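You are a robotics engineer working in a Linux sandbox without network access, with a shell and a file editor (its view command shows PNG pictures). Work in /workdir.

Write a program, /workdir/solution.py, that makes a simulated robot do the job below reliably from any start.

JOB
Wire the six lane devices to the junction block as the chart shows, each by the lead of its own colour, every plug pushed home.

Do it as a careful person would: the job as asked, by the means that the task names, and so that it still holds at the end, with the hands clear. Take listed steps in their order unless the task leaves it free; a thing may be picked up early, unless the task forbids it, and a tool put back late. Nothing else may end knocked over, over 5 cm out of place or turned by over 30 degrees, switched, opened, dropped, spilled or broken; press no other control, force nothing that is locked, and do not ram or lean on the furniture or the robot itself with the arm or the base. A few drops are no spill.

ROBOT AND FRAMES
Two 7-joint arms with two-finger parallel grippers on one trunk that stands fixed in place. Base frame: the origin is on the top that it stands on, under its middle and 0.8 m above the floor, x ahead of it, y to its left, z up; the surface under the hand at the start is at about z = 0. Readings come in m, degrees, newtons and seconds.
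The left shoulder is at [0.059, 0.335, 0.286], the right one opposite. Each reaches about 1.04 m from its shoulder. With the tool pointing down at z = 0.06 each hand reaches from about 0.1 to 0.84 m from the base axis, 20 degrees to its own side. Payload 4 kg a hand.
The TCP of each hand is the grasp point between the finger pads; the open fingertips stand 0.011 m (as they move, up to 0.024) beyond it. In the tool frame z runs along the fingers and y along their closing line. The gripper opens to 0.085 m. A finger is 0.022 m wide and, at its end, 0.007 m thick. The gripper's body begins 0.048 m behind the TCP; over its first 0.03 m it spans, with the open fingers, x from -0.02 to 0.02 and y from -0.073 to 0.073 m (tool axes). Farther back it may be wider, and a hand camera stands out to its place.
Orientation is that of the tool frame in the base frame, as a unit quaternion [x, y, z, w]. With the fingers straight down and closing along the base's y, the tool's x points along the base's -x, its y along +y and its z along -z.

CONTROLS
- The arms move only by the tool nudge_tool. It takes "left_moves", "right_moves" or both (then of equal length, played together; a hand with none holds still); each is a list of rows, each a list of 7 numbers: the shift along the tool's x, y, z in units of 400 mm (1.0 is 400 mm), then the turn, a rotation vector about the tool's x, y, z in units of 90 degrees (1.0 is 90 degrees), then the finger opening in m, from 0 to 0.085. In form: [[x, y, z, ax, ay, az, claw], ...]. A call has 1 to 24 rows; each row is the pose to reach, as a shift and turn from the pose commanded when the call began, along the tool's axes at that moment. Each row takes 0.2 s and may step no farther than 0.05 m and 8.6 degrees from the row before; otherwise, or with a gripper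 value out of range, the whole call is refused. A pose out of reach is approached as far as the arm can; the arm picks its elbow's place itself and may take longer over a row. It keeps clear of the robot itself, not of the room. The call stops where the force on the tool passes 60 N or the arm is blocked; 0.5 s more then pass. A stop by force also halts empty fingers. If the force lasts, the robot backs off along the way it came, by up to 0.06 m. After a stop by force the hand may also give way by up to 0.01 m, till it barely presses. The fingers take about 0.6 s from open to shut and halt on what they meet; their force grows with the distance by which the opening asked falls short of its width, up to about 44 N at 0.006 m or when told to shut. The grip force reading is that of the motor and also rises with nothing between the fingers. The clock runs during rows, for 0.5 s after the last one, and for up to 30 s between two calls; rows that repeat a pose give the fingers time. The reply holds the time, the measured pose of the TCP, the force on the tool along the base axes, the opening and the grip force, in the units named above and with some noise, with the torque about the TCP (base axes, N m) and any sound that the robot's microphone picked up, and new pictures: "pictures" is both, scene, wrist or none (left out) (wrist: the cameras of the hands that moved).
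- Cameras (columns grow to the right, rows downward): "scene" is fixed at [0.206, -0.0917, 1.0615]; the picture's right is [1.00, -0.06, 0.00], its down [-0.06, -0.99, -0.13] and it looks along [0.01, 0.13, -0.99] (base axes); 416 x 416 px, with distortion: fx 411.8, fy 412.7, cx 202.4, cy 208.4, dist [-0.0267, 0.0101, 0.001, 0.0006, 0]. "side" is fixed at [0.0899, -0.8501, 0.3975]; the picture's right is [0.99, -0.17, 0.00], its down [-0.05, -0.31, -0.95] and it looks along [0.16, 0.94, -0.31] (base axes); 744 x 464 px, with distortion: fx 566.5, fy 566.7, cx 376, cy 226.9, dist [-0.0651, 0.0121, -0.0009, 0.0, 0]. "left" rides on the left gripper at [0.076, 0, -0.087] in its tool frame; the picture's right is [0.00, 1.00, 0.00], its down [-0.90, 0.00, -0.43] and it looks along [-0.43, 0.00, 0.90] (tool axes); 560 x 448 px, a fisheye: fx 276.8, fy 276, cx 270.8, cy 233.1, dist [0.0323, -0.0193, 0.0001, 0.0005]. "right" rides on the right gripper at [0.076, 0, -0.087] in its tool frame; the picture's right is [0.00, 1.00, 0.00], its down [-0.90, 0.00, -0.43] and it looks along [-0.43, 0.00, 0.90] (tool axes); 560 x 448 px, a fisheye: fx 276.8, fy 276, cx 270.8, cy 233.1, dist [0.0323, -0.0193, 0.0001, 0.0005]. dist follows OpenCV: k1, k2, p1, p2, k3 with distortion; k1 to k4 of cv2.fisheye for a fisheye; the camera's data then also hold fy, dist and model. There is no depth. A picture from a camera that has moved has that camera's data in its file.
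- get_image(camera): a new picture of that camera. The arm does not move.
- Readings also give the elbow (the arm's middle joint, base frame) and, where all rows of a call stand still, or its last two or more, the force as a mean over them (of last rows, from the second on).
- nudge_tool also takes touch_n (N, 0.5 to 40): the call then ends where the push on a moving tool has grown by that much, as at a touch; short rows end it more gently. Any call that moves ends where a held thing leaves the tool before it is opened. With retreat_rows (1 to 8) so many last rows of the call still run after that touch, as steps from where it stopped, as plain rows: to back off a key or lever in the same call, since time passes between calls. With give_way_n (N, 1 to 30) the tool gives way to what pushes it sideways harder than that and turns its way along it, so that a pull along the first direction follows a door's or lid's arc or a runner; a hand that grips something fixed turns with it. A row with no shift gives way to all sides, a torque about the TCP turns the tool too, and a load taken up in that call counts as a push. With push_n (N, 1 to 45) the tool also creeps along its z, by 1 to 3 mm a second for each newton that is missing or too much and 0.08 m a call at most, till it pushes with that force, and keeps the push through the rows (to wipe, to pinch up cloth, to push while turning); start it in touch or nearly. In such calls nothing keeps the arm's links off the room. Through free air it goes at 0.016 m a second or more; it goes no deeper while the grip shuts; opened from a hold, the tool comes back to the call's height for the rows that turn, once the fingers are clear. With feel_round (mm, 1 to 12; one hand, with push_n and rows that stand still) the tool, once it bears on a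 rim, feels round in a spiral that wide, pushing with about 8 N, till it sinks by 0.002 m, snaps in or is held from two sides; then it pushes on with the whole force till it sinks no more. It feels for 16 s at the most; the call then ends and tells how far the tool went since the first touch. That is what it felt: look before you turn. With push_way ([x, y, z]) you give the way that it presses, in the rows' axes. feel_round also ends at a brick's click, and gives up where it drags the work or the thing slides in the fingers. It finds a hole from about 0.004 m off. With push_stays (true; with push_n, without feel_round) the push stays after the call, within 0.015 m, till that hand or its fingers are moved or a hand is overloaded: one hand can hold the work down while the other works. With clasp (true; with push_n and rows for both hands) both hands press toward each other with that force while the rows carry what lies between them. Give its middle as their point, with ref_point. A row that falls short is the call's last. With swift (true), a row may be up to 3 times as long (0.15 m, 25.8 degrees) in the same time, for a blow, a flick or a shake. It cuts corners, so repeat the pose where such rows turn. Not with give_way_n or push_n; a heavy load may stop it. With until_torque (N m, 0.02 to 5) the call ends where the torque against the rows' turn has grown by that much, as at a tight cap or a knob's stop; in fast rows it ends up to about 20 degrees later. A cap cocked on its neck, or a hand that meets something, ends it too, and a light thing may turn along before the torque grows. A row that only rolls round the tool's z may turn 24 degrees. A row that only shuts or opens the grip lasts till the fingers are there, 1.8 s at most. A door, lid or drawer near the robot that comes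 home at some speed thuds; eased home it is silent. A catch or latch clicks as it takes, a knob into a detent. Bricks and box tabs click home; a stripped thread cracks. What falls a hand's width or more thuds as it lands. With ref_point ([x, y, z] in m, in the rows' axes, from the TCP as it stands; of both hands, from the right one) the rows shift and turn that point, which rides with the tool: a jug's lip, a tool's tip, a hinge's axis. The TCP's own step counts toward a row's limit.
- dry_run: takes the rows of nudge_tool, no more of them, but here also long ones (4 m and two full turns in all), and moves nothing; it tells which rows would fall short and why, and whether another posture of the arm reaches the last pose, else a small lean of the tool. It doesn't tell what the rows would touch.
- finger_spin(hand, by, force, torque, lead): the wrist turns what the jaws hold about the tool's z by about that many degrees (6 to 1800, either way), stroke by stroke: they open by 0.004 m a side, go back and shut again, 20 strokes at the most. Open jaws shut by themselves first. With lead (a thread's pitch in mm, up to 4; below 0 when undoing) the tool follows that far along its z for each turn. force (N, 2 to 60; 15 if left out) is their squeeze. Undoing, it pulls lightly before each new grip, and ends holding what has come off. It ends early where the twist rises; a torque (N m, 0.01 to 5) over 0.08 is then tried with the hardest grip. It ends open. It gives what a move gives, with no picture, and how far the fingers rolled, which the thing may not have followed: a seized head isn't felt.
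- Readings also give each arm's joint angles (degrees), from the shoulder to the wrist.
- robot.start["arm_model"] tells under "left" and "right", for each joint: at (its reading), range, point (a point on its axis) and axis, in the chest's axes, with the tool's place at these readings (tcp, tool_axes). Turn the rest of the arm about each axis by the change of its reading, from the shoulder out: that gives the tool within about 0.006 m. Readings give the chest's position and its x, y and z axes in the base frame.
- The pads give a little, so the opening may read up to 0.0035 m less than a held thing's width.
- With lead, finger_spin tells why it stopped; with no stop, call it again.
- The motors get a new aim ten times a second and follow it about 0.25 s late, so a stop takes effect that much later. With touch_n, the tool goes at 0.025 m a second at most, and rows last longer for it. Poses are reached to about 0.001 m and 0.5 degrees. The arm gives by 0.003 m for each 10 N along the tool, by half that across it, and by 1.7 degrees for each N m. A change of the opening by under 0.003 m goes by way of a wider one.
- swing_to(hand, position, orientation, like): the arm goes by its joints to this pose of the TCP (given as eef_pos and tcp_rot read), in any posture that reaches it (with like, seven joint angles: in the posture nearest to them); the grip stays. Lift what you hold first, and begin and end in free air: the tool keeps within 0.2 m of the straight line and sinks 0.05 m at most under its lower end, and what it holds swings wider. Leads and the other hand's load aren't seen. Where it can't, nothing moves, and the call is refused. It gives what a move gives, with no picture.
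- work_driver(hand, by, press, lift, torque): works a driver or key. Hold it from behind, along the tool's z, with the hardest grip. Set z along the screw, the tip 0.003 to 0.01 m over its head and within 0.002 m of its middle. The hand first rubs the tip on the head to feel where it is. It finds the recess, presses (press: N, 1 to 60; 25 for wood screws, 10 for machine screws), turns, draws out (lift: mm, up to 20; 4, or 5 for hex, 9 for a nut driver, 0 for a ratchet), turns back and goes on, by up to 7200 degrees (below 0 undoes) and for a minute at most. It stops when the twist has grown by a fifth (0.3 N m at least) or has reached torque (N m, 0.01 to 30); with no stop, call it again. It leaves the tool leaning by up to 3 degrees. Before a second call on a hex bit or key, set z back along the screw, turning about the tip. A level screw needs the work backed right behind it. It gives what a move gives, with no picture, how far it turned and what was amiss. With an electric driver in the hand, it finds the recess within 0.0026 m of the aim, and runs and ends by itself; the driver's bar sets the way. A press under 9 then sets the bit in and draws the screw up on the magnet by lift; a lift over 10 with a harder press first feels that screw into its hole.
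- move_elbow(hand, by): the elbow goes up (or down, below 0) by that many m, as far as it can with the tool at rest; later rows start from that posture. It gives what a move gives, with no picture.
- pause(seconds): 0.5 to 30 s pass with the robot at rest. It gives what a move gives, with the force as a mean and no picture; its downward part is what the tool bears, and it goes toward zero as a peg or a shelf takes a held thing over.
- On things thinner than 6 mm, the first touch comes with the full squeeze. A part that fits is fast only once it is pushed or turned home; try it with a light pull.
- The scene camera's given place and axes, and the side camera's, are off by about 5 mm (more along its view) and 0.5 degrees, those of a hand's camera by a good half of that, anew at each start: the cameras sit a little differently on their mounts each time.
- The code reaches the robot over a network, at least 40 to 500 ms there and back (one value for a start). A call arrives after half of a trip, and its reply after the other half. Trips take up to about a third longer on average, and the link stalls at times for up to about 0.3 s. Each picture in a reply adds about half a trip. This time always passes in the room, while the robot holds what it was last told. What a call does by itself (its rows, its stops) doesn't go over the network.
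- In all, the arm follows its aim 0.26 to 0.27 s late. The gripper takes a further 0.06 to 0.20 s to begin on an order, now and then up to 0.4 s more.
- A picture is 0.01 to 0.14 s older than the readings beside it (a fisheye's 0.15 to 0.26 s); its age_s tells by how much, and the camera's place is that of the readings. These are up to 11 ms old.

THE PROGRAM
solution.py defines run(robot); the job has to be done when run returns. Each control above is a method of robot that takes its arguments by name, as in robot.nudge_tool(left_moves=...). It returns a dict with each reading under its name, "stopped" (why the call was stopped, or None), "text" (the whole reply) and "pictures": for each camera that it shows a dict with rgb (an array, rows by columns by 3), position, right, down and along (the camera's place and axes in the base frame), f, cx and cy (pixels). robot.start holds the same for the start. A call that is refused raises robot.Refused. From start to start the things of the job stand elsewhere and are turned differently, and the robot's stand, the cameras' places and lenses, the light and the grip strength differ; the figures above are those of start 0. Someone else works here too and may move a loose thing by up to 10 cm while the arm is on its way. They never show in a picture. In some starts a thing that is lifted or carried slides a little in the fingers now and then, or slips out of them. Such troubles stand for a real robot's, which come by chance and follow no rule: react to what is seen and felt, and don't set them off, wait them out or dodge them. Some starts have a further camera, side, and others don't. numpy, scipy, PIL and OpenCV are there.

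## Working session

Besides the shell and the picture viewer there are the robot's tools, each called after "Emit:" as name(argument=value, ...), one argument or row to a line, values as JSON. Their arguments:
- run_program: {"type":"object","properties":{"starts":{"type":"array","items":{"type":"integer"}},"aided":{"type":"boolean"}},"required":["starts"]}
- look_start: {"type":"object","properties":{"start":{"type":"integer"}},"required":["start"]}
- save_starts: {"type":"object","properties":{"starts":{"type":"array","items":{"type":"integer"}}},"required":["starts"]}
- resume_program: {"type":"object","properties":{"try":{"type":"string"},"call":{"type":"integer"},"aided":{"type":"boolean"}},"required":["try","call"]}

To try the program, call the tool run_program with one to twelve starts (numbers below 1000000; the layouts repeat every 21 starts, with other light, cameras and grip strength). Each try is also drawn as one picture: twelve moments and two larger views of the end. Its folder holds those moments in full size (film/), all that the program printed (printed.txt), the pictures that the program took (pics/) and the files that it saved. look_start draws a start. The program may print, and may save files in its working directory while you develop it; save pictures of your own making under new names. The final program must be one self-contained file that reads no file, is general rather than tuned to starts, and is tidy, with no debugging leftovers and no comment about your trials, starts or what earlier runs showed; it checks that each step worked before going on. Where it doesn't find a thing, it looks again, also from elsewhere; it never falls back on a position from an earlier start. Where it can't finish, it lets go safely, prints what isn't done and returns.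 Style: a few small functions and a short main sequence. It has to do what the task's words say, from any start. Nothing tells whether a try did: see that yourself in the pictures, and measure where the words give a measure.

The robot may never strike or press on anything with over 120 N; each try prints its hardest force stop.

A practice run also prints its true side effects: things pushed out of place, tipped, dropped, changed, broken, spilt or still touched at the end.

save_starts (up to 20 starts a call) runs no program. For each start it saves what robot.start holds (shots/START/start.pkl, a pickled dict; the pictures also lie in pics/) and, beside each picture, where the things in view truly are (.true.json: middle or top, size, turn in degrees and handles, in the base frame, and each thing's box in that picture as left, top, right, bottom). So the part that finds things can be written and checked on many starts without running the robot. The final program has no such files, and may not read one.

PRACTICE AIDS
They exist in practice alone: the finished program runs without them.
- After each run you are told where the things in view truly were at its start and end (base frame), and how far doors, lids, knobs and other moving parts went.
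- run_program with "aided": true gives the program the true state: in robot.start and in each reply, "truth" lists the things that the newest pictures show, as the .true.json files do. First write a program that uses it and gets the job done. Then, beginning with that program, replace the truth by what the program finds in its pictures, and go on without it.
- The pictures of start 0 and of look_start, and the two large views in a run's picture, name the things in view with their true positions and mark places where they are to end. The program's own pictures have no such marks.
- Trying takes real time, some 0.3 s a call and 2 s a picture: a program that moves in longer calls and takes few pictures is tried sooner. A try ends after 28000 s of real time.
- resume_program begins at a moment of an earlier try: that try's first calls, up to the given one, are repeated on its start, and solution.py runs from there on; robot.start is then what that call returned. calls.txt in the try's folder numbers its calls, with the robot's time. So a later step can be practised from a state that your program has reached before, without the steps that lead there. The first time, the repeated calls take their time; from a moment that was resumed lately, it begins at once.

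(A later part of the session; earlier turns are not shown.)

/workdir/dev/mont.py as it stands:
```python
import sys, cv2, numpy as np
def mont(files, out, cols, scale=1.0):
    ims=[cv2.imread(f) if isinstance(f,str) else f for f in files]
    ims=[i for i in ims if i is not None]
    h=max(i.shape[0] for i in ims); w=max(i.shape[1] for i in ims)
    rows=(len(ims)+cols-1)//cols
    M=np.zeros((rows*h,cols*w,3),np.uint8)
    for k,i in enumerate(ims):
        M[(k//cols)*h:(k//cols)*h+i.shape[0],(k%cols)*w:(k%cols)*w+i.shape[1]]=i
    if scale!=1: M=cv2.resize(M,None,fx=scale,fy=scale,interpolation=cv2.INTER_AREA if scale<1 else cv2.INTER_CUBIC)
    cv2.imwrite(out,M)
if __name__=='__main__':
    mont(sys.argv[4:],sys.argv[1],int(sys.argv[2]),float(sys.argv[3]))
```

View /tmp/m1.png

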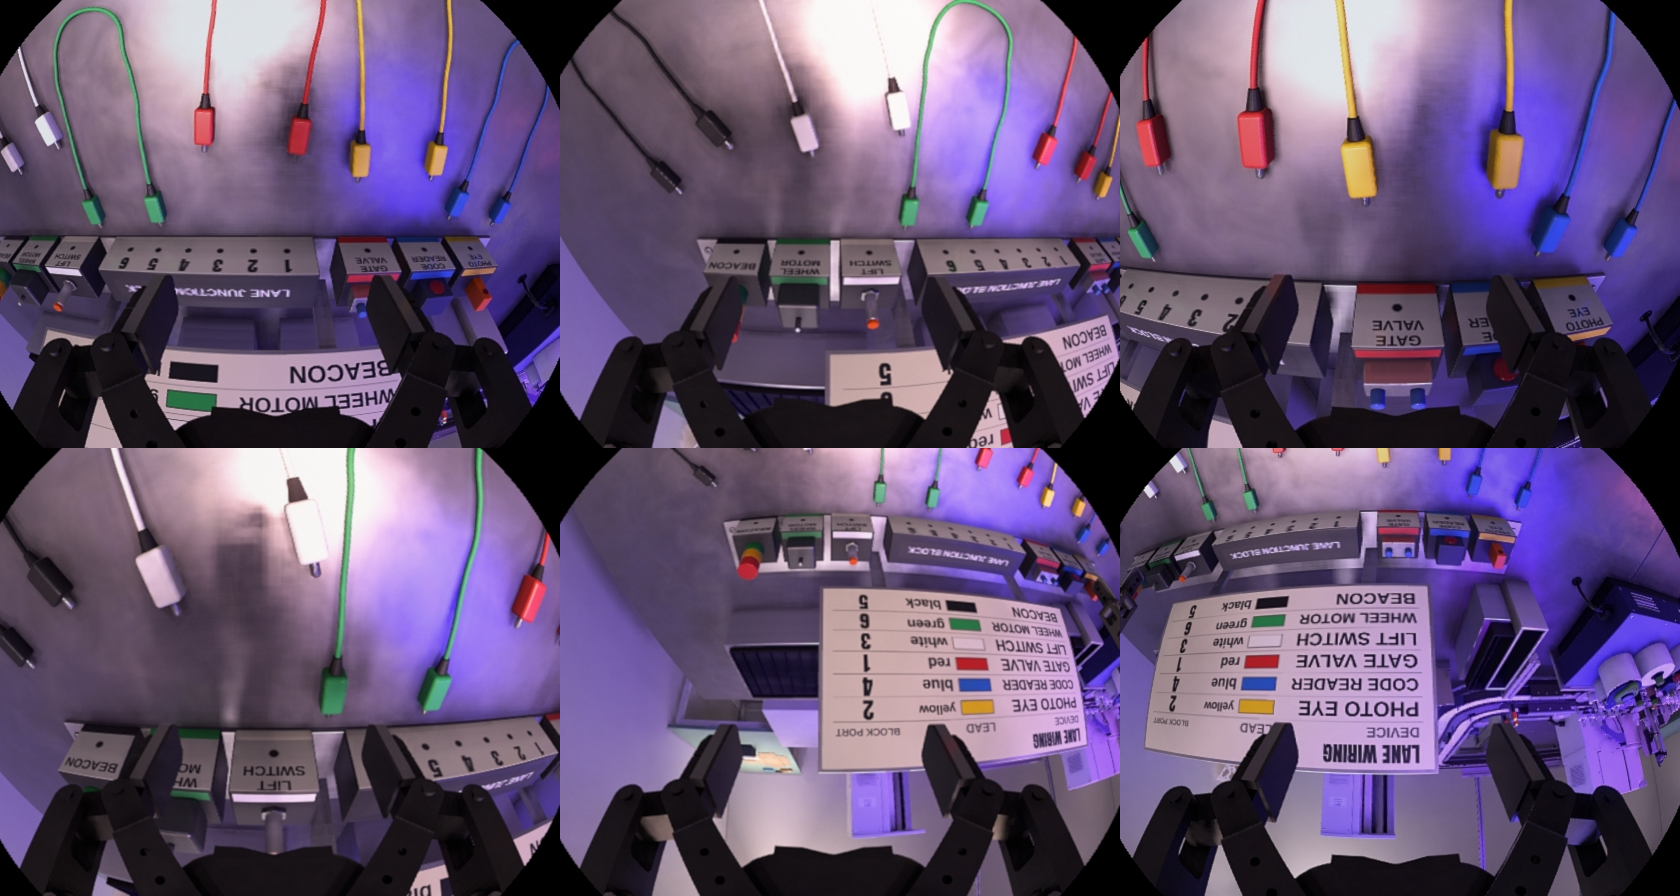

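```bash
cd /workdir; ls src dev; cat src/b2_chart.py; cat dev/front.py
```

```text
dev:
ba.py
bare.py
build.sh
cal.pkl
cal.py
calls.py
cam.py
chart.py
close.py
det.py
edit.py
elbow.py
ends.py
ent.py
exp.sh
final.py
final_v8.py
final_v9.py
front.py
homes.py
kin.py
lay.py
log_hook.py
mont.py
mv.py
off.py
pics.py
pool.py
rails.pkl
res.py
states.py
stats.py
tr.sh
zone.py

src:
a_head.py
b2_chart.py
b_rail.py
c_plugs.py
d_arms.py
e_job.py
def colour_costs(rgb, neutral):
    """How unlike each lead colour `rgb` is, beside something neutral in the same light."""
    tint = np.log(rgb + 25) - 0.5 * np.log(neutral + 25)
    chroma = complex(tint[0] - (tint[1] + tint[2]) / 2, 0.866 * (tint[1] - tint[2]))
    vivid = np.clip((abs(chroma) - 0.1) / 0.2, 0, 1)
    bright = np.clip((rgb.sum() / (neutral.sum() + 1) - 0.7) / 0.25, 0, 1)
    costs = {name: 1 - vivid + abs(np.angle(chroma / np.exp(1j * np.radians(hue)))) for name, hue in HUES.items()}
    costs.update(white=vivid + 1 - bright, black=vivid + bright)
    return np.array([costs[name] for name in COLOURS])


def name_colours(samples):
    """The colour names of six (rgb, neutral) samples, each name once."""
    costs = np.array([colour_costs(*sample) for sample in samples])
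    rows, names = linear_sum_assignment(costs)
    if costs[rows, names].max() > 0.9:
        raise Trouble("the colours on the chart or on the devices are not clear")
    return [COLOURS[k] for k in names]


def patch_colour(view, rail, middle, down):
    points = place(rail, grid(middle + np.array([0, 0.01, 0]), [0, -0.002, 0], down, 11, 2))
    return np.median(view.colours(points).reshape(-1, 3), 0)


def device_colours(views, rail):
    """The colour of the band at each device's foot."""
    samples = []
    for socket in DEVICES:
        clear = [view for view in views if find_hole(view, rail, socket, 0.002) is not None]
        if not clear:
            raise Trouble("a device is not in sight")
        samples.append([np.median([patch_colour(view, rail, [0, SOCKET_Y[socket], z], -0.001 * UP) for view in clear], 0)
                        for z in (0.009, 0.019)])
    return name_colours(samples)


def read_chart(chart, views, rail):
    """{colour: its two sockets, left first}; the chart's digits are matched with those on the block."""
    rows = CHART_ROW + np.outer(range(6), 0.0296 * CHART_DOWN)
    colours = name_colours([[patch_colour(chart, rail, row + [0, y, 0], 0.002 * CHART_DOWN) for y in (SWATCH_Y, PAPER_Y)]
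                            for row in rows])
    digits = [chart.colours(place(rail, grid(row + [0, DIGIT_Y + 0.016, 0] - 0.02 * CHART_DOWN,
                                             [0, -0.0005, 0], 0.0005 * CHART_DOWN, 65, 81))).mean(2) for row in rows]
    likeness = np.zeros((6, 6))
    for k, port in enumerate(PORTS):
        for view in views:
            if find_hole(view, rail, port, 0.002) is not None:
                label = grid([0, SOCKET_Y[port] + 0.0063, 0.0595], [0, -0.00035, 0], -0.00035 * UP, 37, 54)
                glyph = view.colours(place(rail, label))
                matches = [cv2.matchTemplate(digit, glyph.mean(2), cv2.TM_CCOEFF_NORMED).max() for digit in digits]
                likeness[:, k] = np.maximum(likeness[:, k], matches)
    ports = linear_sum_assignment(-likeness)[1]
    DEBUG['likeness'] = likeness
    if likeness[range(6), ports].min() < 0.6:
        raise Trouble("the chart's port numbers are not clear")
    devices = dict(zip(device_colours(views, rail), DEVICES))
    return {colour: sorted([devices[colour], PORTS[port]]) for colour, port in zip(colours, ports)}


# rebuild calibration and chart reading from a run's pics folder
import sys,glob,os,json,cv2,numpy as np
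sys.path.insert(0,'/workdir'); sys.path.insert(0,'/workdir/dev')
import solution
from solution import *
def pic(f):
    p=json.load(open(f[:-4]+'.json')); p={k:(np.array(v) if isinstance(v,list) else v) for k,v in p.items()}
    p['rgb']=cv2.imread(f)[:,:,::-1].copy(); return p
def front(run):
    F=sorted(f for f in glob.glob(f'/workdir/runs/{run}/pics/*.png') if f.endswith(('left.png','right.png')) and not os.path.basename(f).startswith('000'))
    P=[('left' if 'left' in os.path.basename(f) else 'right',pic(f)) for f in F[:16]]
    votes,rail=max((find_rail(View(p)) for _,p in P[:2]),key=lambda f:f[0])
    mounts=dict.fromkeys(HANDS,np.zeros(6))
    for reach in (0.012,0.003): rail,mounts,support=adjust(P[:10],rail,mounts,reach)
    views=[View(p,mounts[h]) for h,p in P[:10]]
    charts=[View(p,mounts[h]) for h,p in P[10:] if p['position'][2]>0.35]
    return rail,mounts,views,charts,votes,support
if __name__=='__main__':
    rail,mounts,views,charts,votes,support=front(sys.argv[1]); print(rail,votes,support,len(charts))
    def nc(samples):
        C=np.array([colour_costs(*s) for s in samples]); r,n=linear_sum_assignment(C)
        for s,c,k in zip(samples,C,n): print('  ',s[0].round(),s[1].round(),c.round(2),COLOURS[k])
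        print(); return [COLOURS[k] for k in n]
    solution.name_colours=nc
    print(read_chart(charts[0],views,rail))
    from mont import mont
    mont([v.picture['rgb'][:,:,::-1] for v in (views[0],views[1],views[2],views[3],charts[0],charts[1] if len(charts)>1 else charts[0])],'/tmp/m1.png',3,1.0)
```

```bash
cd /workdir; cat src/e_job.py
```

```text
# ---------------------------------------------------------------- looking round

def locate_rail(arms):
    for x, y in [(0.35, 0.14), (0.32, 0.11), (0.36, 0.18)]:
        pictures = arms.look((0, -0.06, 0), x, y, 0.17, lean=14)
        for hand in HANDS:
            arms.unwind(hand)
        votes, rail = max((find_rail(View(picture)) for _, picture in pictures), key=lambda found: found[0])
        LOGP('rail', votes, rail)
        if votes > 7:
            return rail, pictures
    raise Trouble("the row of sockets is not in sight")


def calibrate(arms, rail, pictures):
    """Measure the rail from close by and correct both hand cameras on its sockets."""
    mounts = dict.fromkeys(HANDS, np.zeros(6))
    for aside in (0, 0.04, -0.03):
        for x, y, z, yaw, lean in [(-0.06, 0.17, 0.08, 0, 12), (-0.07, 0.2, 0.07, -25, 8),
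                                   (-0.07, 0.2, 0.07, 30, 8), (-0.05, 0.24, 0.06, 0, 0)]:
            pictures += arms.look(rail, x, y + aside, z, yaw, lean)
        for reach in (0.012, 0.003):
            rail, mounts, support = adjust(pictures, rail, mounts, reach)
        LOGP('survey', rail, mounts, support)
        if support >= 14:
            return rail, mounts, [View(picture, mounts[hand]) for hand, picture in pictures]
    raise Trouble("the sockets are not clear in the pictures")


def learn_wiring(arms, rail, mounts, views):
    homes = {hand: (place(rail, [-0.06, side * 0.18, 0.2]), tool(rail[2])) for hand, side in HANDS.items()}
    arms.move(homes)
    for hand, y in [("right", -0.2), ("left", 0.16), ("right", -0.13)]:
        if not arms.swing(hand, place(rail, [-0.08, y, 0.38]), tool(rail[2], 35)):
            continue
        chart = View(arms.picture(hand), mounts[hand])
        arms.swing(hand, *homes[hand])
        try:
            return read_chart(chart, views, rail)
        except Trouble as trouble:
            print(f"Looking again: {trouble}.")
    raise Trouble("the chart cannot be read")


def free_sockets(job, colour):
    return [socket for socket in job.wiring[colour] if socket not in job.seated]


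def seated_pose(job, socket):
    return np.r_[place(job.rail, SOCKETS[socket] - [0.016, 0, 0]), job.rail[2], 0]


def seated_poses(job, colour):
    return [seated_pose(job, socket) for socket in job.wiring[colour] if socket in job.seated]


def views_from(job, x, y, z, lean):
    return [View(picture, job.mounts[hand]) for hand, picture in job.arms.look(job.rail, x, y, z, lean=lean)]


def plugs_in(job, view, spots):
    """The plugs at these spots, without those that sit in sockets."""
    taken = np.array([seated_pose(job, socket)[:3] for socket in job.seated]).reshape(-1, 3)
    taken += (taken - view.eye) * 0.022 / (view.eye[2] - SOCKET_Z)
    plugs = [plug_at(view, spot) for spot in spots if all(np.linalg.norm(taken - spot, axis=1) > 0.013)]
    return [plug for plug in plugs if plug.trust > 0.1 and all(np.linalg.norm(taken - plug.pose[:3], axis=1) > 0.013)]


def alike(first, second, reach=0.006):
    return np.linalg.norm(first[:2] - second[:2]) < reach and np.cos(np.radians(first[3] - second[3])) > 0.96


def pooled(job, sightings):
    """The likeliest plugs from each picture's sightings: one that is half hidden counts if several pictures agree on it."""
    def doubt(plug, seen):
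        return 1 - max((other.trust for other in seen if other.colour == plug.colour and alike(other.pose, plug.pose)), default=0)

    ranked = [plug._replace(trust=1 - np.prod([doubt(plug, seen) for seen in sightings]))
              for plug in sorted(sum(sightings, []), key=lambda plug: -plug.trust)]
    plugs = []
    for plug in sorted(ranked, key=lambda plug: -plug.trust):
        apart = all(np.linalg.norm(plug.pose[:2] - other.pose[:2]) > 0.015 for other in plugs)
        wanted = len(free_sockets(job, plug.colour)) - sum(other.colour == plug.colour for other in plugs)
        if plug.trust > 0.3 - 0.05 * job.vain_searches and apart and wanted:
            plugs.append(plug)
    return plugs


def loose_plugs(job):
    """The plugs that lie on the bench; looks from more places while some are missing."""
    sightings, job.views = [], []
    for x, y, lean in [(-0.06, 0.18, -5), (-0.08, 0.29, -15), (-0.13, 0.12, -20), (-0.05, 0.23, 8), (-0.17, 0.15, -25)]:
        views = views_from(job, x, y + 0.015 * job.vain_searches, 0.2, lean)
        sightings += [plugs_in(job, view, spots_on_bench(view, job.rail)) for view in views]
        job.views += views
        plugs = pooled(job, sightings)
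        LOGP('plugs', ' '.join(f"{p.colour[:3]}({p.pose[0]*1000:.0f},{p.pose[1]*1000:.0f},{p.pose[3]:.0f}){p.trust*100:.0f}" for p in plugs))
        sure = sum(plug.trust > 0.45 for plug in plugs)
        if sure == 12 - len(job.seated) or (sure and len(job.views) == 6):
            break
    return plugs


def looks_home(job, views, colour, socket):
    """Whether a picture shows a plug right up against this socket."""
    home = seated_pose(job, socket)
    for view in views:
        if view.shows(home[:3]) and abs(view.eye[1] - home[1]) < 0.22:
            pose = fit_plug(view, home, [0.002, 0.001, 0, 2, 0])
            seen = judge_body(view, pose)[0]
            clear = edge_scores(view, pose[None], 0.001)[0] > 0.62 or (seen.colour == colour and seen.trust > 0.45)
            LOGP('home?', socket, colour, seen.colour, round(seen.trust, 2), (pose - home)[[0, 1, 3]], np.array(DEBUG['judge'][:5]).round(2))
            if clear and np.all(abs(pose - home)[:2] < [0.0016, 0.003]):
                return True
    return False


# ---------------------------------------------------------------- choosing

def socket_for(job, plug, plugs):
    """A lead's left plug goes to its left socket."""
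    free = free_sockets(job, plug.colour)
    for other in plugs:
        if other is not plug and other.colour == plug.colour:
            return free[int(plug.pose[1] < other.pose[1])]
    return min(free, key=lambda socket: abs(seated_pose(job, socket)[1] - plug.pose[1]))


def cord_between(first, second):
    """Roughly where a lead lies, from pin to pin, when its plugs are at these poses."""
    ends = on_plugs(np.array([first, second]), np.array([[0.016, 0, 0], [-1, 0, 0]]))[..., :2]
    t = np.linspace(0, 1, 80)[:, None]
    for bulge in np.arange(0.05, 0.4, 0.01):
        a, b = ends[:, 0] + bulge * (ends[:, 1] - ends[:, 0])
        cord = (1 - t) ** 3 * ends[0, 0] + 3 * t * (1 - t) * ((1 - t) * a + t * b) + t ** 3 * ends[1, 0]
        if np.linalg.norm(np.diff(cord, axis=0), axis=1).sum() > 0.48:
            break
    return cord


def hindrance(job, plugs, colour, cord, seated):
    """How much a lead's cord, coming down from its seated plugs, would lie in the way of each loose plug."""
    out = np.min([np.linalg.norm(cord - pose[:2], axis=1) for pose in seated], 0)
    width, poses = 0.022 + 0.1 * out, np.array([plug.pose for plug in plugs])
    zones = on_plugs(poses, np.outer([-0.03, 0, 0.03], [1, 0, 0]))[:, :, None, :2]
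    cover = 0.022 / width * np.exp(-(np.linalg.norm(zones - cord, axis=-1) / width) ** 2)
    own = np.array([plug.colour == colour for plug in plugs])
    cover[own, :, 45:] = 0
    cramped = np.interp(seen_from(job.rail, poses[:, :3])[:, 0], [-0.1, -0.06], [1, 4])
    close = np.interp(np.hypot(poses[:, 0] - SHOULDER[0], abs(poses[:, 1]) - SHOULDER[1]), [0.2, 0.26], [1, 0])
    dragged = 3 * np.maximum(np.linalg.norm(poses[:, :2] - seated[0][:2], axis=1) - 0.26, 0) + 0.3 * close
    return cover.max(2).mean(1) * (cramped + close) + own * dragged


def hooking(job, plug, goal, colour, cord):
    """Lifting a plug out of another lead's loop hooks the two together: the worse, the farther apart they belong."""
    inside = np.clip(cv2.pointPolygonTest(np.float32(cord), plug.pose[:2].tolist(), True) / 0.02 + 0.7, 0, 1)
    way = np.linspace(plug.pose, moved(goal, -0.03), 30)[:, None, :2]
    crosses = np.clip(2 - np.linalg.norm(way - cord, axis=-1).min() / 0.012, 0, 1)
    mine, other = SOCKET_Y[job.wiring[plug.colour]], SOCKET_Y[job.wiring[colour]]
    return (plug.colour != colour) * inside * crosses * (0.2 + 7 * max(mine[1] - other[0], other[1] - mine[0], 0))


def next_move(job, plugs):
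    """(plug, socket) to begin the order of work in which cords come down least on plugs still to be picked."""
    sockets = [socket_for(job, plug, plugs) for plug in plugs]
    goals = [seated_pose(job, socket) for socket in sockets]
    leads = {colour: frozenset(k for k, plug in enumerate(plugs) if plug.colour == colour) for colour in COLOURS}

    @lru_cache(None)
    def lead_costs(colour, done):
        seated, loose = seated_poses(job, colour) + [goals[k] for k in done], leads[colour] - done
        ends, costs = seated + [plugs[k].pose for k in loose], np.zeros(len(plugs))
        if ends:
            cord = cord_between(ends[0], ends[-1])
            costs += [hooking(job, plug, goal, colour, cord) for plug, goal in zip(plugs, goals)]
        if seated:
            costs += hindrance(job, plugs, colour, cord, seated)
        for k, mate in permutations(loose, 2):
            past_mate = (goals[k][1] - plugs[mate].pose[1]) * np.sign(plugs[mate].pose[1] - plugs[k].pose[1])
            costs[k] += np.interp(past_mate, [-0.01, 0.06], [0, 0.7])
        return costs

    @lru_cache(None)
    def costs_after(done):
        now = sum(lead_costs(colour, done & lead) for colour, lead in leads.items())
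        return {k: now[k] + min(costs_after(done | {k}).values(), default=0) for k in range(len(plugs)) if k not in done}

    costs = [cost + 0.1 * np.linalg.norm(goals[k][:2] - plugs[k].pose[:2]) + 0.5 * max(job.tries[sockets[k]] - 3, 0)
             + (plugs[k].trust < 0.45) for k, cost in costs_after(frozenset()).items()]
    LOGP('costs', ' '.join(f"{p.colour[:3]}{s}:{c:.2f}" for c, p, s in zip(costs, plugs, sockets)))
    return plugs[np.argmin(costs)], sockets[np.argmin(costs)]


def grip_pose(pose, grip):
    """The tool's pose with the fingertips on both sides of a plug."""
    orientation = tool(pose[3] + grip.flip, grip.lean)
    middle = on_plugs(pose[None], np.array([[-0.002, 0, 0]]))[0, 0]
    return middle - orientation.apply([0, 0, 0.022]) + 0.008 * abs(np.sin(np.radians(grip.lean))) * UP, orientation


def hover_pose(pose, grip, viewpoint):
    """The tool's pose that has the camera at `viewpoint` from a plug, which is then clear of the bench's glare."""
    orientation = tool(pose[3] + grip.flip, grip.lean - 15 * (-15 < grip.lean <= 0))
    eye = pose[:3] + turn(pose[3] + grip.flip).apply(viewpoint)
    return eye - orientation.apply([0.076, 0, -0.087]), orientation


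def within_reach(job, hand, position, orientation):
    """Whether the arm is neither folded nor stretched at this pose, and its elbow clear of the lamp."""
    shoulder = SHOULDER * [1, HANDS[hand], 1]
    arm = position - orientation.apply([0, 0, WRIST]) - shoulder
    length, way = np.linalg.norm(arm), unit(arm)
    if not 0.255 < length < 0.69:
        return False
    along = (UPPER_ARM ** 2 - FOREARM ** 2 + length ** 2) / (2 * length)
    raised = along * way + np.sqrt(UPPER_ARM ** 2 - along ** 2) * unit(UP - way[2] * way)
    elbows = seen_from(job.rail, shoulder + Rotation.from_rotvec(np.outer([-15, -25, -35], way), degrees=True).apply(raised))
    return np.linalg.norm(elbows - np.clip(elbows, *LAMP), axis=1).min() > 0.065


def choose_grip(job, hands, path, viewpoint=None):
    """The plainest way of holding with which one of these hands reaches the poses of a path, or None."""
    for flip, lean, hand in product((0, 180), (0, -12, 12, -24, 24, -36, 36), hands):
        grip = Grip(hand, lean, flip)
        poses = [grip_pose(pose, grip) for pose in path]
        poses.append((np.r_[poses[-1][0][:2], CARRY_Z], poses[-1][1]))
        if viewpoint:
            poses.insert(0, hover_pose(path[-1], grip, viewpoint))
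        if all(within_reach(job, hand, *pose) for pose in poses) and job.arms.reaches(hand, poses):
            return grip
    return None


def choose_entries(job, view, plug, misses):
    """Ways for the fingers to come down on bare bench and get to the plug or its cord, best first; misses change the order."""
    pose, (cord, clear) = plug.pose, follow_cord(view, plug, 18)
    busy = strangers(view, pose, cord[clear > 0.2, :3])
    under = {opening: cv2.boxFilter(busy, -1, size, normalize=False) for opening, size in [(GAP, (37, 29)), (SHUT, (15, 31))]}
    around = cv2.boxFilter(busy, -1, (47, 27), normalize=False)
    entries = [Entry([moved(pose, along), pose], GAP, along, 0) for along in np.linspace(-0.056, 0.056, 29)]
    entries += [Entry([moved(pose, along, across), moved(pose, along), pose], SHUT, along, 0)
                for along in (0.043, 0.052, 0.061) for across in np.linspace(-0.028, 0.028, 9)]
    entries += [Entry([cord[k] - [0, 0, 0.004, 0, 0]], GAP, 0, 0.034 + 0.006 * k)
                for k in range(1, 15) if clear[k - 1:k + 2].min() > 0.2]

    def cost(entry):
        start = entry.path[0]
        offset = seen_from(pose[[0, 1, 3]], start[:3])
        cell = tuple(np.round(1000 * (offset - ZONE[0, 0])[:2]).astype(int))
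        slide = np.linalg.norm(offset[:2])
        rubs = seen_from(job.rail, start[:3])[0] > -0.014 - 0.065 * abs(np.sin(np.radians(start[3] - job.rail[2])))
        effort = [35, 35, -50][misses % 3] + 200 * slide if entry.behind else 400 * slide + 20 * misses * (slide < 0.025)
        return under[entry.opening][cell] + 0.3 * around[cell] + effort + 1000 * rubs

    LOGP('straight', round(cost(entries[14])), 'best', [round(cost(e)) for e in sorted(entries, key=cost)[:1]], 'misses', misses)
    return sorted(entries, key=cost)[:8] + [Entry([pose], GAP, 0, 0)]


def bare_place(job, grip, colour, near, behind):
    """The tool's pose that lays a plug, held `behind` its middle, on bare bench in easy reach close to `near`."""
    points = place(job.rail, BENCH)
    shown = np.array([view.shows(points) for view in job.views]) + 1e-6
    odd = np.average(np.where(shown > 1, [np.clip(oddness(view, points) - 0.8, 0, 1) for view in job.views], 1), 0, shown)
    cost = (cv2.blur(odd, (25, 35)) + (BENCH[..., 0] > -0.075))[::4, ::4].ravel()
    spots = points[::4, ::4, :2].reshape(-1, 2)
    cost += 0.5 * np.linalg.norm(spots - near[:2], axis=1)
    for mate in seated_poses(job, colour):   # a taut cord would pull the lead's other plug out
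        cost += 3 * np.maximum(np.linalg.norm(spots - mate[:2], axis=1) - 0.32, 0)
    for other in COLOURS:
        loose = [plug.pose for plug in job.plugs if plug.colour == other]
        ends = loose + seated_poses(job, other)
        cost += sum(0.2 * (np.linalg.norm(spots - pose[:2], axis=1) < 0.05) for pose in loose)
        if ends and other != colour:
            cost += 0.12 * np.exp(-(cdist(spots, cord_between(ends[0], ends[-1])).min(1) / 0.04) ** 2)
    for spot in spots[cost.argsort()]:
        pose = np.r_[spot, 0.009, job.rail[2] - HANDS[grip.hand] * grip.flip / 6, 0]
        for lean in (0, -12, -24) if behind else (grip.lean,):
            goal = grip_pose(moved(pose, -behind), grip._replace(lean=lean))
            retake = grip_pose(moved(pose, -0.02), Grip(grip.hand, 0, 0))
            if within_reach(job, grip.hand, *goal) and within_reach(job, grip.hand, *retake):
                return goal
    raise Trouble("there is no room to lay a plug down")


# ---------------------------------------------------------------- picking and plugging

def visit(job, goals, **options):
    """Take a hand to its goal; a hand without one waits at its own end of the rail."""
    waiting = {hand: (place(job.rail, [-0.05, side * 0.3, 0.17]), tool(job.rail[2], -10)) for hand, side in HANDS.items()}
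    return job.arms.move({**waiting, **goals}, **options)


def find_again(job, view, plug):
    """The plug as a closer picture shows it, or None; where cords hide its colour, its outline in the same place will do."""
    pose = fit_plug(view, plug.pose, [0.002, 0.002, 0, 5, 0])
    spots = [spot for spot in spots_on_bench(view, job.rail) if np.linalg.norm(spot[:2] - pose[:2]) < 0.04]
    there = judge_plug(view, pose)
    seen = [other for other in [there, *plugs_in(job, view, [pose[:3], *spots])]
            if other.colour == plug.colour and other.trust > 0.3]
    LOGP('hover', [(p.pose.round(4).tolist(), round(float(p.trust), 2)) for p in seen], (pose - plug.pose)[[0, 1, 3]], edge_scores(view, pose[None], 0.001).round(2))
    if seen:
        best = max(seen, key=lambda other: other.trust - 5 * np.linalg.norm(other.pose[:2] - plug.pose[:2]))
        return best._replace(pose=fit_plug(view, best.pose, [0.001, 0.001, 0, 2, 0]))
    if there.trust < 0.45 and alike(pose, plug.pose, 0.005) and edge_scores(view, pose[None], 0.001)[0] > 0.62:
        return plug._replace(pose=pose)
    return None


def hover(job, plug, socket):
    """Bring a hand over a plug and measure it anew: (plug, hand, view), or None if it is not there."""
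    here = seen_from(job.rail, plug.pose[:3])[1]
    hands = [hand for hand, side in HANDS.items() if side * here > -0.16]
    hands.sort(key=lambda hand: -HANDS[hand] * (here + SOCKET_Y[socket]))
    viewpoints = deque([(-0.064, 0, 0.185), (-0.06, 0.055, 0.18), (-0.06, -0.055, 0.18), (-0.11, 0, 0.17)])
    viewpoints.rotate(-(job.tries[socket] // 3))
    visit(job, {})
    for hand in hands:
        job.arms.unwind(hand)
    for _ in range(4):
        seen, grip = None, choose_grip(job, hands, [plug.pose], viewpoints[0])
        LOGP('grip', grip)
        if grip and visit(job, {grip.hand: hover_pose(plug.pose, grip, viewpoints[0])}, rest=3):
            view = View(job.arms.picture(grip.hand), job.mounts[grip.hand])
            seen = find_again(job, view, plug)
        if not seen:
            viewpoints.rotate(-1)
        elif alike(seen.pose, plug.pose, 0.012):
            return seen, grip.hand, view
        plug = seen or plug
    return None


def take_hold(job, grip, entry):
    """Come down at the entry, slide along its path, brushing cords aside, and shut the fingers; True if they hold."""
    arms, hand = job.arms, grip.hand
    (position, orientation), *slides = (grip_pose(pose, grip) for pose in entry.path)
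    arms.opening[hand] = entry.opening
    if not arms.move_exactly(hand, position + 0.04 * UP, orientation):
        return False
    arms.shift(hand, -0.04 * UP, touch_n=6)
    LOGP('down', arms.pose(hand)[0] - position, arms.read(hand, 'ft_force'))
    if arms.pose(hand)[0][2] > position[2] + 0.0025 + 0.003 * bool(entry.behind):
        return False
    for pose in slides:
        if np.linalg.norm(pose[0] - arms.aim[hand][0]) > 0.002:
            arms.move({hand: pose}, touch_n=5)
        if np.linalg.norm(pose[0] - arms.aim[hand][0]) > 0.02:
            arms.move({hand: (position, orientation)}, touch_n=5)
            return False
        if arms.opening[hand] == SHUT:
            arms.grip(hand, GAP)
    width = arms.grip(hand, SHUT)
    LOGP('pick', arms.pose(hand)[0] - grip_pose(entry.path[-1], grip)[0], width, arms.read(hand, 'ft_force'))
    return width > 0.0006


def holds(arms, hand):
    """Whether the fingers are shut on a plug's body."""
    return abs(arms.read(hand, "gripper_width") - 0.016) < 0.0025


def carry(arms, hand, position, orientation, pull=5):
    """Take what the hand holds to this pose; if a cord holds it back, give the cord some slack and return False."""
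    start = arms.aim[hand][0]
    if arms.move({hand: (position, orientation)}, touch_n=pull):
        return True
    back = start - arms.aim[hand][0]
    arms.shift(hand, min(np.linalg.norm(back), 0.015) * unit(back))
    return False


def lift(arms, hand, height, pull=5):
    position, orientation = arms.aim[hand]
    return carry(arms, hand, np.r_[position[:2], height], orientation, pull)


def press(arms, hand, way, newtons):
    """Use the arm's give to bear on a held plug with about this force; gives how far along `way` the hand stands."""
    arms.shift(hand, (newtons + arms.read(hand, "ft_force") @ way) / STIFFNESS * way, rest=2)
    return arms.pose(hand)[0] @ way


def push_home(job, hand, test=True):
    """Push the held plug inward till it bears; False if it is tested by a light pull and gives."""
    arms, inward = job.arms, turn(job.rail[2]).apply([1.0, 0, 0])
    start = arms.pose(hand)[0]   # LOGP
    arms.shift(hand, 0.045 * inward, touch_n=22)
    LOGP('push' if test else 'firm', seen_from(job.rail, arms.pose(hand)[0]), arms.read(hand, "ft_force"), arms.reply.get('heard'))
    fast = not test or press(arms, hand, inward, 6) - press(arms, hand, inward, -6) < 0.0026
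    if test: LOGP('pull', fast, arms.read(hand, "ft_force"), arms.reply.get('heard'))
    if fast:
        press(arms, hand, inward, 15)
        LOGP('pull True again', round(1000 * (arms.pose(hand)[0] - start) @ inward, 1), arms.read(hand, "ft_force"))
        press(arms, hand, inward, 0)
        LOGP('pull True rest', round(1000 * (arms.pose(hand)[0] - start) @ inward, 1), arms.read(hand, "ft_force"))
    arms.aim[hand] = arms.pose(hand)
    return fast


def plug_in(job, hand, socket, above):
    """Carry the plug, held with the TCP so far `above` its axis, to its socket; True if it snaps in there and holds."""
    arms, pull = job.arms, min(5 + job.tries[socket] / 2, 12)
    before, orientation = place(job.rail, SOCKETS[socket] + [-0.046, 0, above]), tool(job.rail[2])
    if not (lift(arms, hand, CARRY_Z, pull) and carry(arms, hand, np.r_[before[:2], CARRY_Z], orientation, pull)):
        return False
    for feel in (False, True):
        if not (arms.move_exactly(hand, before, orientation, step=0.012) and holds(arms, hand)):
            return False
        job.arms.robot.get_image(camera=hand)   # LOGP
        arms.heard.discard("snap")
        if feel:
            arms.move({hand: arms.aim[hand]}, rest=4, push_n=18, push_way=[-1, 0, 0], feel_round=6)
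            arms.aim[hand] = arms.pose(hand)
        if push_home(job, hand) and "snap" in arms.heard:
            return True
    arms.move({hand: (before, orientation)}, step=0.01)
    return False


def lay_down(job, grip, plug, socket, behind):
    """Put the held plug where it is easier to take, drawing it out backwards if it is held by its cord."""
    arms, hand = job.arms, grip.hand
    position, orientation = bare_place(job, grip, plug.colour, (2 * plug.pose + seated_pose(job, socket)) / 3, behind)
    LOGP('lay down', position, behind)
    if not behind or arms.shift(hand, 0.04 * UP + 0.03 * unit(arms.aim[hand][0] - plug.pose[:3]), touch_n=5):
        lift(arms, hand, CARRY_Z + behind / 2)
        carry(arms, hand, np.r_[position[:2], arms.aim[hand][0][2]], orientation)
    if behind: job.arms.robot.get_image(camera=hand)   # LOGP
    arms.shift(hand, (position[2] - arms.aim[hand][0][2]) * UP, touch_n=4)


def let_go(arms, hand):
    """Open the fingers and rise, giving slack to any cord that hangs on them."""
    arms.grip(hand, GAP)
    for _ in range(5):
        if arms.shift(hand, max(0.11 - arms.aim[hand][0][2], 0.01) * UP - [0.004, 0, 0], touch_n=3):
            break
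        arms.shift(hand, 0.02 * unit(arms.read(hand, "ft_force") * [1, 1, 0]), touch_n=3)


def deliver(job, grip, entry, plug, socket):
    """Seat the plug just taken; one that is not held square to its socket, or does not go in, is laid in a better place."""
    arms, hand = job.arms, grip.hand
    above, behind = arms.pose(hand)[0][2] - 0.0075, entry.behind or 0.025 * (not holds(arms, hand))
    if not behind and entry.along < 0.016:   # draw the pin out from under the cords that were brushed forward
        arms.shift(hand, moved(plug.pose, entry.along - 0.02)[:3] - plug.pose[:3] + 0.003 * UP, touch_n=5)
    if behind or grip.lean or grip.flip or not within_reach(job, hand, *grip_pose(seated_pose(job, socket), grip)):
        job.misses[socket] = 0
    elif plug_in(job, hand, socket, above):
        job.seated.add(socket)
    if socket not in job.seated and arms.read(hand, "gripper_width") > 0.0006:
        lay_down(job, grip, plug, socket, behind)


def wire(job, plug, socket):
    """One attempt to bring a plug from the bench into its socket."""
    found = hover(job, plug, socket)
    if found is None:
        return
    plug, hand, view = found
    for entry in choose_entries(job, view, plug, job.misses[socket]):
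        grip = choose_grip(job, [hand], entry.path)
        if grip:
            LOGP('entry', seen_from(plug.pose[[0, 1, 3]], entry.path[0][:3])[:2].round(3), entry.opening, 'behind', round(entry.behind, 3), grip)
            job.misses[socket] += 1
            if take_hold(job, grip, entry):
                deliver(job, grip, entry, plug, socket)
            let_go(job.arms, hand)
            return


def reseat(job, socket, test=True):
    """Take hold of whatever sits in a socket and push it home; True if a plug is there and stays."""
    arms, hand = job.arms, "left" if SOCKET_Y[socket] > 0 else "right"
    position, orientation = grip_pose(moved(seated_pose(job, socket), -0.003), Grip(hand, 0, 0))
    arms.opening[hand] = GAP
    visit(job, {hand: (position + 0.06 * UP - [0.006, 0, 0], orientation)})
    for _ in range(2):
        if arms.move_exactly(hand, position + 0.025 * UP, orientation) and arms.shift(hand, -0.025 * UP, touch_n=6):
            break
    fast = arms.pose(hand)[0][2] < position[2] + 0.005 and arms.grip(hand, SHUT) > 0.013 and push_home(job, hand, test)
    let_go(arms, hand)
    LOGP('FELT' if test or not fast else 'firmed', socket, fast, test)
    return fast


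def inspect(job):
    """Look at every socket; feel those that do not look as they are thought to be, and those whose plug cannot be got."""
    job.arms.heard.discard("pop")
    views = views_from(job, -0.04, 0.17, 0.15, 0)
    for colour, sockets in job.wiring.items():
        for socket in sockets:
            seated, elusive = socket in job.seated, not job.plugs or job.tries[socket] > 4
            if looks_home(job, views, colour, socket) != seated or (elusive and not seated):
                (job.seated.add if reseat(job, socket) else job.seated.discard)(socket)


def wire_all(job):
    """One plug a round; the sockets are inspected at the end and whenever something has gone amiss."""
    for _ in range(40):
        job.plugs = loose_plugs(job)
        if job.plugs:
            plug, socket = next_move(job, job.plugs)
            LOGP('>>>', plug.colour, socket)
            wire(job, plug, socket)
            if socket not in job.seated: LOGP('MISS')
            job.tries[socket] += 1
            amiss = job.tries[socket] % 3 == 0 or "pop" in job.arms.heard
        else:
            job.vain_searches += 1
            amiss = True
        if len(job.seated) == 12:   # a cord can draw its plug a little way out, unheard and unseen
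            for socket in range(12):
                reseat(job, socket, test=False)
        if amiss or len(job.seated) == 12:
            inspect(job)
        if (len(job.seated) == 12 and "pop" not in job.arms.heard) or job.vain_searches > 5:
            return


def clear_hands(arms):
    """Set down whatever is still held and raise both hands."""
    for hand in HANDS:
        if arms.opening[hand] == SHUT:
            arms.shift(hand, (0.023 - arms.aim[hand][0][2]) * UP, touch_n=4)
            let_go(arms, hand)
        arms.shift(hand, max(0.2 - arms.aim[hand][0][2], 0) * UP)


def run(robot):
    arms = Arms(robot)
    job = SimpleNamespace(arms=arms, wiring={}, seated=set(), tries=Counter(), misses=Counter(), vain_searches=0)
    try:
        job.rail, job.mounts, views = calibrate(arms, *locate_rail(arms))
        job.wiring = learn_wiring(arms, job.rail, job.mounts, views)
        LOGP(job.wiring)
        wire_all(job)
    except (Trouble, robot.Refused) as trouble:
        print(f"Giving up: {trouble}.")
    clear_hands(arms)
    LOGP('END', len(job.seated), sum(job.tries.values()))
    unfinished = [colour for colour in COLOURS if colour not in job.wiring or free_sockets(job, colour)]
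    print(f"Not done: the {', '.join(unfinished)} lead(s)." if unfinished else "All six leads are wired as the chart shows.")
```

```bash
cd /workdir; cat src/a_head.py src/b_rail.py; ls runs | wc -l; ls runs | tail -15
```

```text
"""Wire six lane devices to their junction block as the chart shows.

The hand cameras find the rail of sockets, are corrected on it and read the chart. Then, one plug at a time, the bench is
searched, the plug that cords will trouble least is taken and pushed into its socket until it snaps, and tried by a light
pull. At the end every plug is pressed home once more and checked by sight and, where that leaves a doubt, by touch.
"""
from collections import Counter, deque, namedtuple
from functools import lru_cache
from itertools import permutations, product
from types import SimpleNamespace

import cv2
import numpy as np
from scipy.ndimage import maximum_filter
from scipy.optimize import least_squares, linear_sum_assignment
from scipy.spatial.distance import cdist
from scipy.spatial.transform import Rotation

HANDS = {"left": 1, "right": -1}
SHOULDER = np.array([0.059, 0.335, 0.286])
UPPER_ARM, FOREARM, WRIST = 0.421, 0.314, 0.31   # the last from the wrist's middle to the TCP
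POSTURE = [-25, 25, -65, 125, 35, 50, 120]       # joint angles with room to move all over the bench
OPEN, GAP, SHUT = 0.085, 0.024, 0.0              # GAP clears a plug and fits between two plugs in the block
CARRY_Z = 0.08
STIFFNESS = 1600                                 # N/m, of the arm across the tool
UP = np.array([0.0, 0.0, 1.0])

# The rail's frame: x into the socket faces, y to the left, origin on the bench under the block's middle.
SOCKET_Y = np.array([310, 240, 170, 85, 51, 17, -17, -51, -85, -170, -240, -310]) / 1000
SOCKET_Z = 0.03
SOCKETS = np.c_[np.zeros(12), SOCKET_Y, np.full(12, SOCKET_Z)]
DEVICES = [0, 1, 2, 9, 10, 11]
PORTS = [3, 4, 5, 6, 7, 8]
CHART_ROW = np.array([0.108, 0, 0.274])          # the middle of the chart's first row
CHART_DOWN = -np.array([0.259, 0, 0.966])
LAMP = np.array([[-0.41, 0.52, 0.7], [-0.31, 1.5, 0.8]])   # corners of the gantry's lamp, near the left elbow
SWATCH_Y, PAPER_Y, DIGIT_Y = -0.01, -0.118, -0.156

HUES = {"red": -5, "yellow": 48, "green": 135, "blue": 215}
COLOURS = [*HUES, "white", "black"]
DEBUG = {}

Plug = namedtuple("Plug", "pose colour rgb trust")
Grip = namedtuple("Grip", "hand lean flip")
Entry = namedtuple("Entry", "path opening along behind")   # behind: how far from the plug its cord is taken, or 0


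class Trouble(Exception):
    """A step that the job cannot do without has failed."""


def turn(yaw=0.0, pitch=0.0):
    return Rotation.from_euler("ZY", np.stack(np.broadcast_arrays(yaw, pitch), -1), degrees=True)


def tool(yaw=0.0, lean=0.0):
    """Fingers down, camera behind; a lean above 0 takes the wrist back."""
    return turn(yaw, 180 - lean)


def place(pose, points):
    """Points of a frame that stands on the bench at (x, y, yaw), in the base frame."""
    return np.asarray(points, float) @ turn(pose[2]).as_matrix().T + [pose[0], pose[1], 0]


def seen_from(pose, points):
    """The reverse of `place`."""
    return (points - [pose[0], pose[1], 0]) @ turn(pose[2]).as_matrix()


def grid(corner, across, down, columns, rows):
    u, v = np.meshgrid(np.arange(columns), np.arange(rows))
    return np.asarray(corner) + u[..., None] * across + v[..., None] * down


def unit(v):
    return v / (np.linalg.norm(v, axis=-1, keepdims=True) + 1e-12)


# ---------------------------------------------------------------- cameras

class View:
    """A hand camera's picture; `mount` corrects its stated place and axes."""

    def __init__(self, picture, mount=np.zeros(6)):
        self.picture, self.rgb = picture, picture["rgb"].astype(np.float32)
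        stated = np.array([picture["right"], picture["down"], picture["along"]], float)
        self.eye = picture["position"] + mount[:3] @ stated
        self.axes = Rotation.from_rotvec(mount[3:]).as_matrix().T @ stated

    def pixels(self, points):
        p, k = self.picture, self.picture["dist"]
        seen = (points - self.eye) @ self.axes.T
        radius = np.hypot(seen[..., 0], seen[..., 1]) + 1e-12
        angle = np.arctan2(radius, seen[..., 2])
        scale = angle * np.polyval([k[3], k[2], k[1], k[0], 1], angle * angle) / radius
        return seen[..., :2] * scale[..., None] * [p["f"], p["fy"]] + [p["cx"], p["cy"]]

    def colours(self, points):
        """The picture's colours at a two-dimensional array of points."""
        return cv2.remap(self.rgb, self.pixels(points).astype(np.float32), None, cv2.INTER_LINEAR)

    def shows(self, points):
        """Which points lie inside the lens's circle and are not hidden by the hand's own open fingers."""
        p, (u, v) = self.picture, np.moveaxis(self.pixels(points), -1, 0)
        rows, columns = p["rgb"].shape[:2]
        across, down = (u - p["cx"]) / p["f"], (v - p["cy"]) / p["fy"]
        fingers = down > np.interp(abs(across), [0.17, 0.25, 0.27, 0.5, 0.62, 1.0], [0.55, 0.3, 0.1, 0.1, 0.28, 0.4])
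        return (np.hypot(across, down) < 1.04) & ~fingers & (u > 2) & (u < columns - 3) & (v > 2) & (v < rows - 3)


# ---------------------------------------------------------------- rail and chart

def dark_spots(grey, radius):
    """How much darker each place is than the darkest point of a ring round it, from 0 to 1."""
    smooth = cv2.GaussianBlur(grey, (0, 0), radius / 4)
    ring = np.zeros((2 * radius + 1,) * 2, np.uint8)
    cv2.circle(ring, (radius, radius), radius, 1)
    around = cv2.erode(smooth, ring)
    return np.clip((around - smooth) / (around + 10), 0, 1)


def find_rail(view):
    """The rail's pose at which most sockets fall on dark spots, and how many do."""
    best = (0, None)
    for yaw in (0, -3, 3, -6, 6):
        for x in np.arange(0.35, 0.58, 0.005):
            strip = place((x, 0, yaw), grid([0, 0.6, SOCKET_Z + 0.018], [0, -0.001, 0], [0, 0, -0.001], 1200, 37))
            spots = dark_spots(view.colours(strip).mean(2), 6)
            spots = np.minimum(cv2.dilate(spots, np.ones((3, 3))) / 0.15, 1)[8:-8]
            votes = sum(spots[:, k:k + 580] for k in np.round(310 - 1000 * SOCKET_Y).astype(int)).max(0)
            if votes.max() > best[0]:
                middle = place((x, 0, yaw), [0, 0.29 - votes.argmax() / 1000, 0])
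                best = (votes.max(), np.array([middle[0], middle[1], yaw]))
    return best


def find_hole(view, rail, socket, reach):
    """The pixel of a socket's hole within `reach` of where it is expected, or None."""
    step, n = 0.00025, int(reach / 0.00025) + 21
    patch = place(rail, grid(SOCKETS[socket] + [0, n * step, n * step], [0, -step, 0], [0, 0, -step], 2 * n + 1, 2 * n + 1))
    if unit(patch[n, n] - view.eye)[0] < 0.4:
        return None
    hole = cv2.GaussianBlur((np.hypot(*np.mgrid[-20:21, -20:21]) > 12).astype(np.float32), (0, 0), 3)
    match = cv2.matchTemplate(view.colours(patch).mean(2), hole, cv2.TM_CCOEFF_NORMED)
    row, column = np.unravel_index(match.argmax(), match.shape)
    if match.max() < 0.85 or {row, column} & {0, len(match) - 1}:
        return None
    return view.pixels(patch[row + 20, column + 20])


def adjust(pictures, rail, mounts, reach):
    """Fit the rail's pose and both camera mounts to the holes in [(hand, picture)]."""
    holes = [(hand, picture, socket, find_hole(View(picture, mounts[hand]), rail, socket, reach))
             for hand, picture in pictures for socket in range(12)]
    holes = [hole for hole in holes if hole[3] is not None]

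    def unpack(x):
        return x[:3], {"left": x[3:9], "right": x[9:]}

    def misfit(x):
        pose, mount = unpack(x)
        sockets = place(pose, SOCKETS)
        pixels = [View(picture, mount[hand]).pixels(sockets[k]) - seen for hand, picture, k, seen in holes]
        return np.concatenate(pixels + [x[3:] / np.tile([0.02] * 3 + [0.03] * 3, 2)])

    fit = least_squares(misfit, np.r_[rail, mounts["left"], mounts["right"]], loss="soft_l1", f_scale=0.3, x_scale="jac")
    close = np.hypot(*fit.fun[:-12].reshape(-1, 2).T) < 0.8
    support = min(sum(ok for ok, hole in zip(close, holes) if hole[0] == hand) for hand in HANDS)
    return *unpack(fit.x), support


150
026_start275
026_start278
026_start299
027_start420
027_start421
027_start422
027_start423
027_start424
027_start425
027_start426
027_start427
027_start428
027_start429
027_start430
027_start431
```

```bash
cd /workdir; python3 dev/ends.py 027; cat dev/ends.py; nproc
```

```text
# last wrist pictures of each run (from pics/ folder), cropped to the rail
import sys,glob,os,cv2,numpy as np
sys.path.insert(0,'/workdir/dev')
from mont import mont
ims=[]
for d in sorted(glob.glob(f'/workdir/runs/{sys.argv[1]}_*'),key=lambda d:int(d.split('start')[1])):
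    two=[]
    for h,sl in (('right',slice(70,490)),('left',slice(100,470))):
        f=sorted(glob.glob(f'{d}/pics/*_{h}.png'),key=lambda f:int(os.path.basename(f).split('_')[0]))[-1]
        two.append(cv2.imread(f)[110:290,sl])
    im=np.hstack(two).copy(); cv2.putText(im,d.split('_')[-1],(3,14),0,0.55,(0,255,255),1); ims.append(im)
mont(ims,'/tmp/m1.png',2,1.1)
2
```

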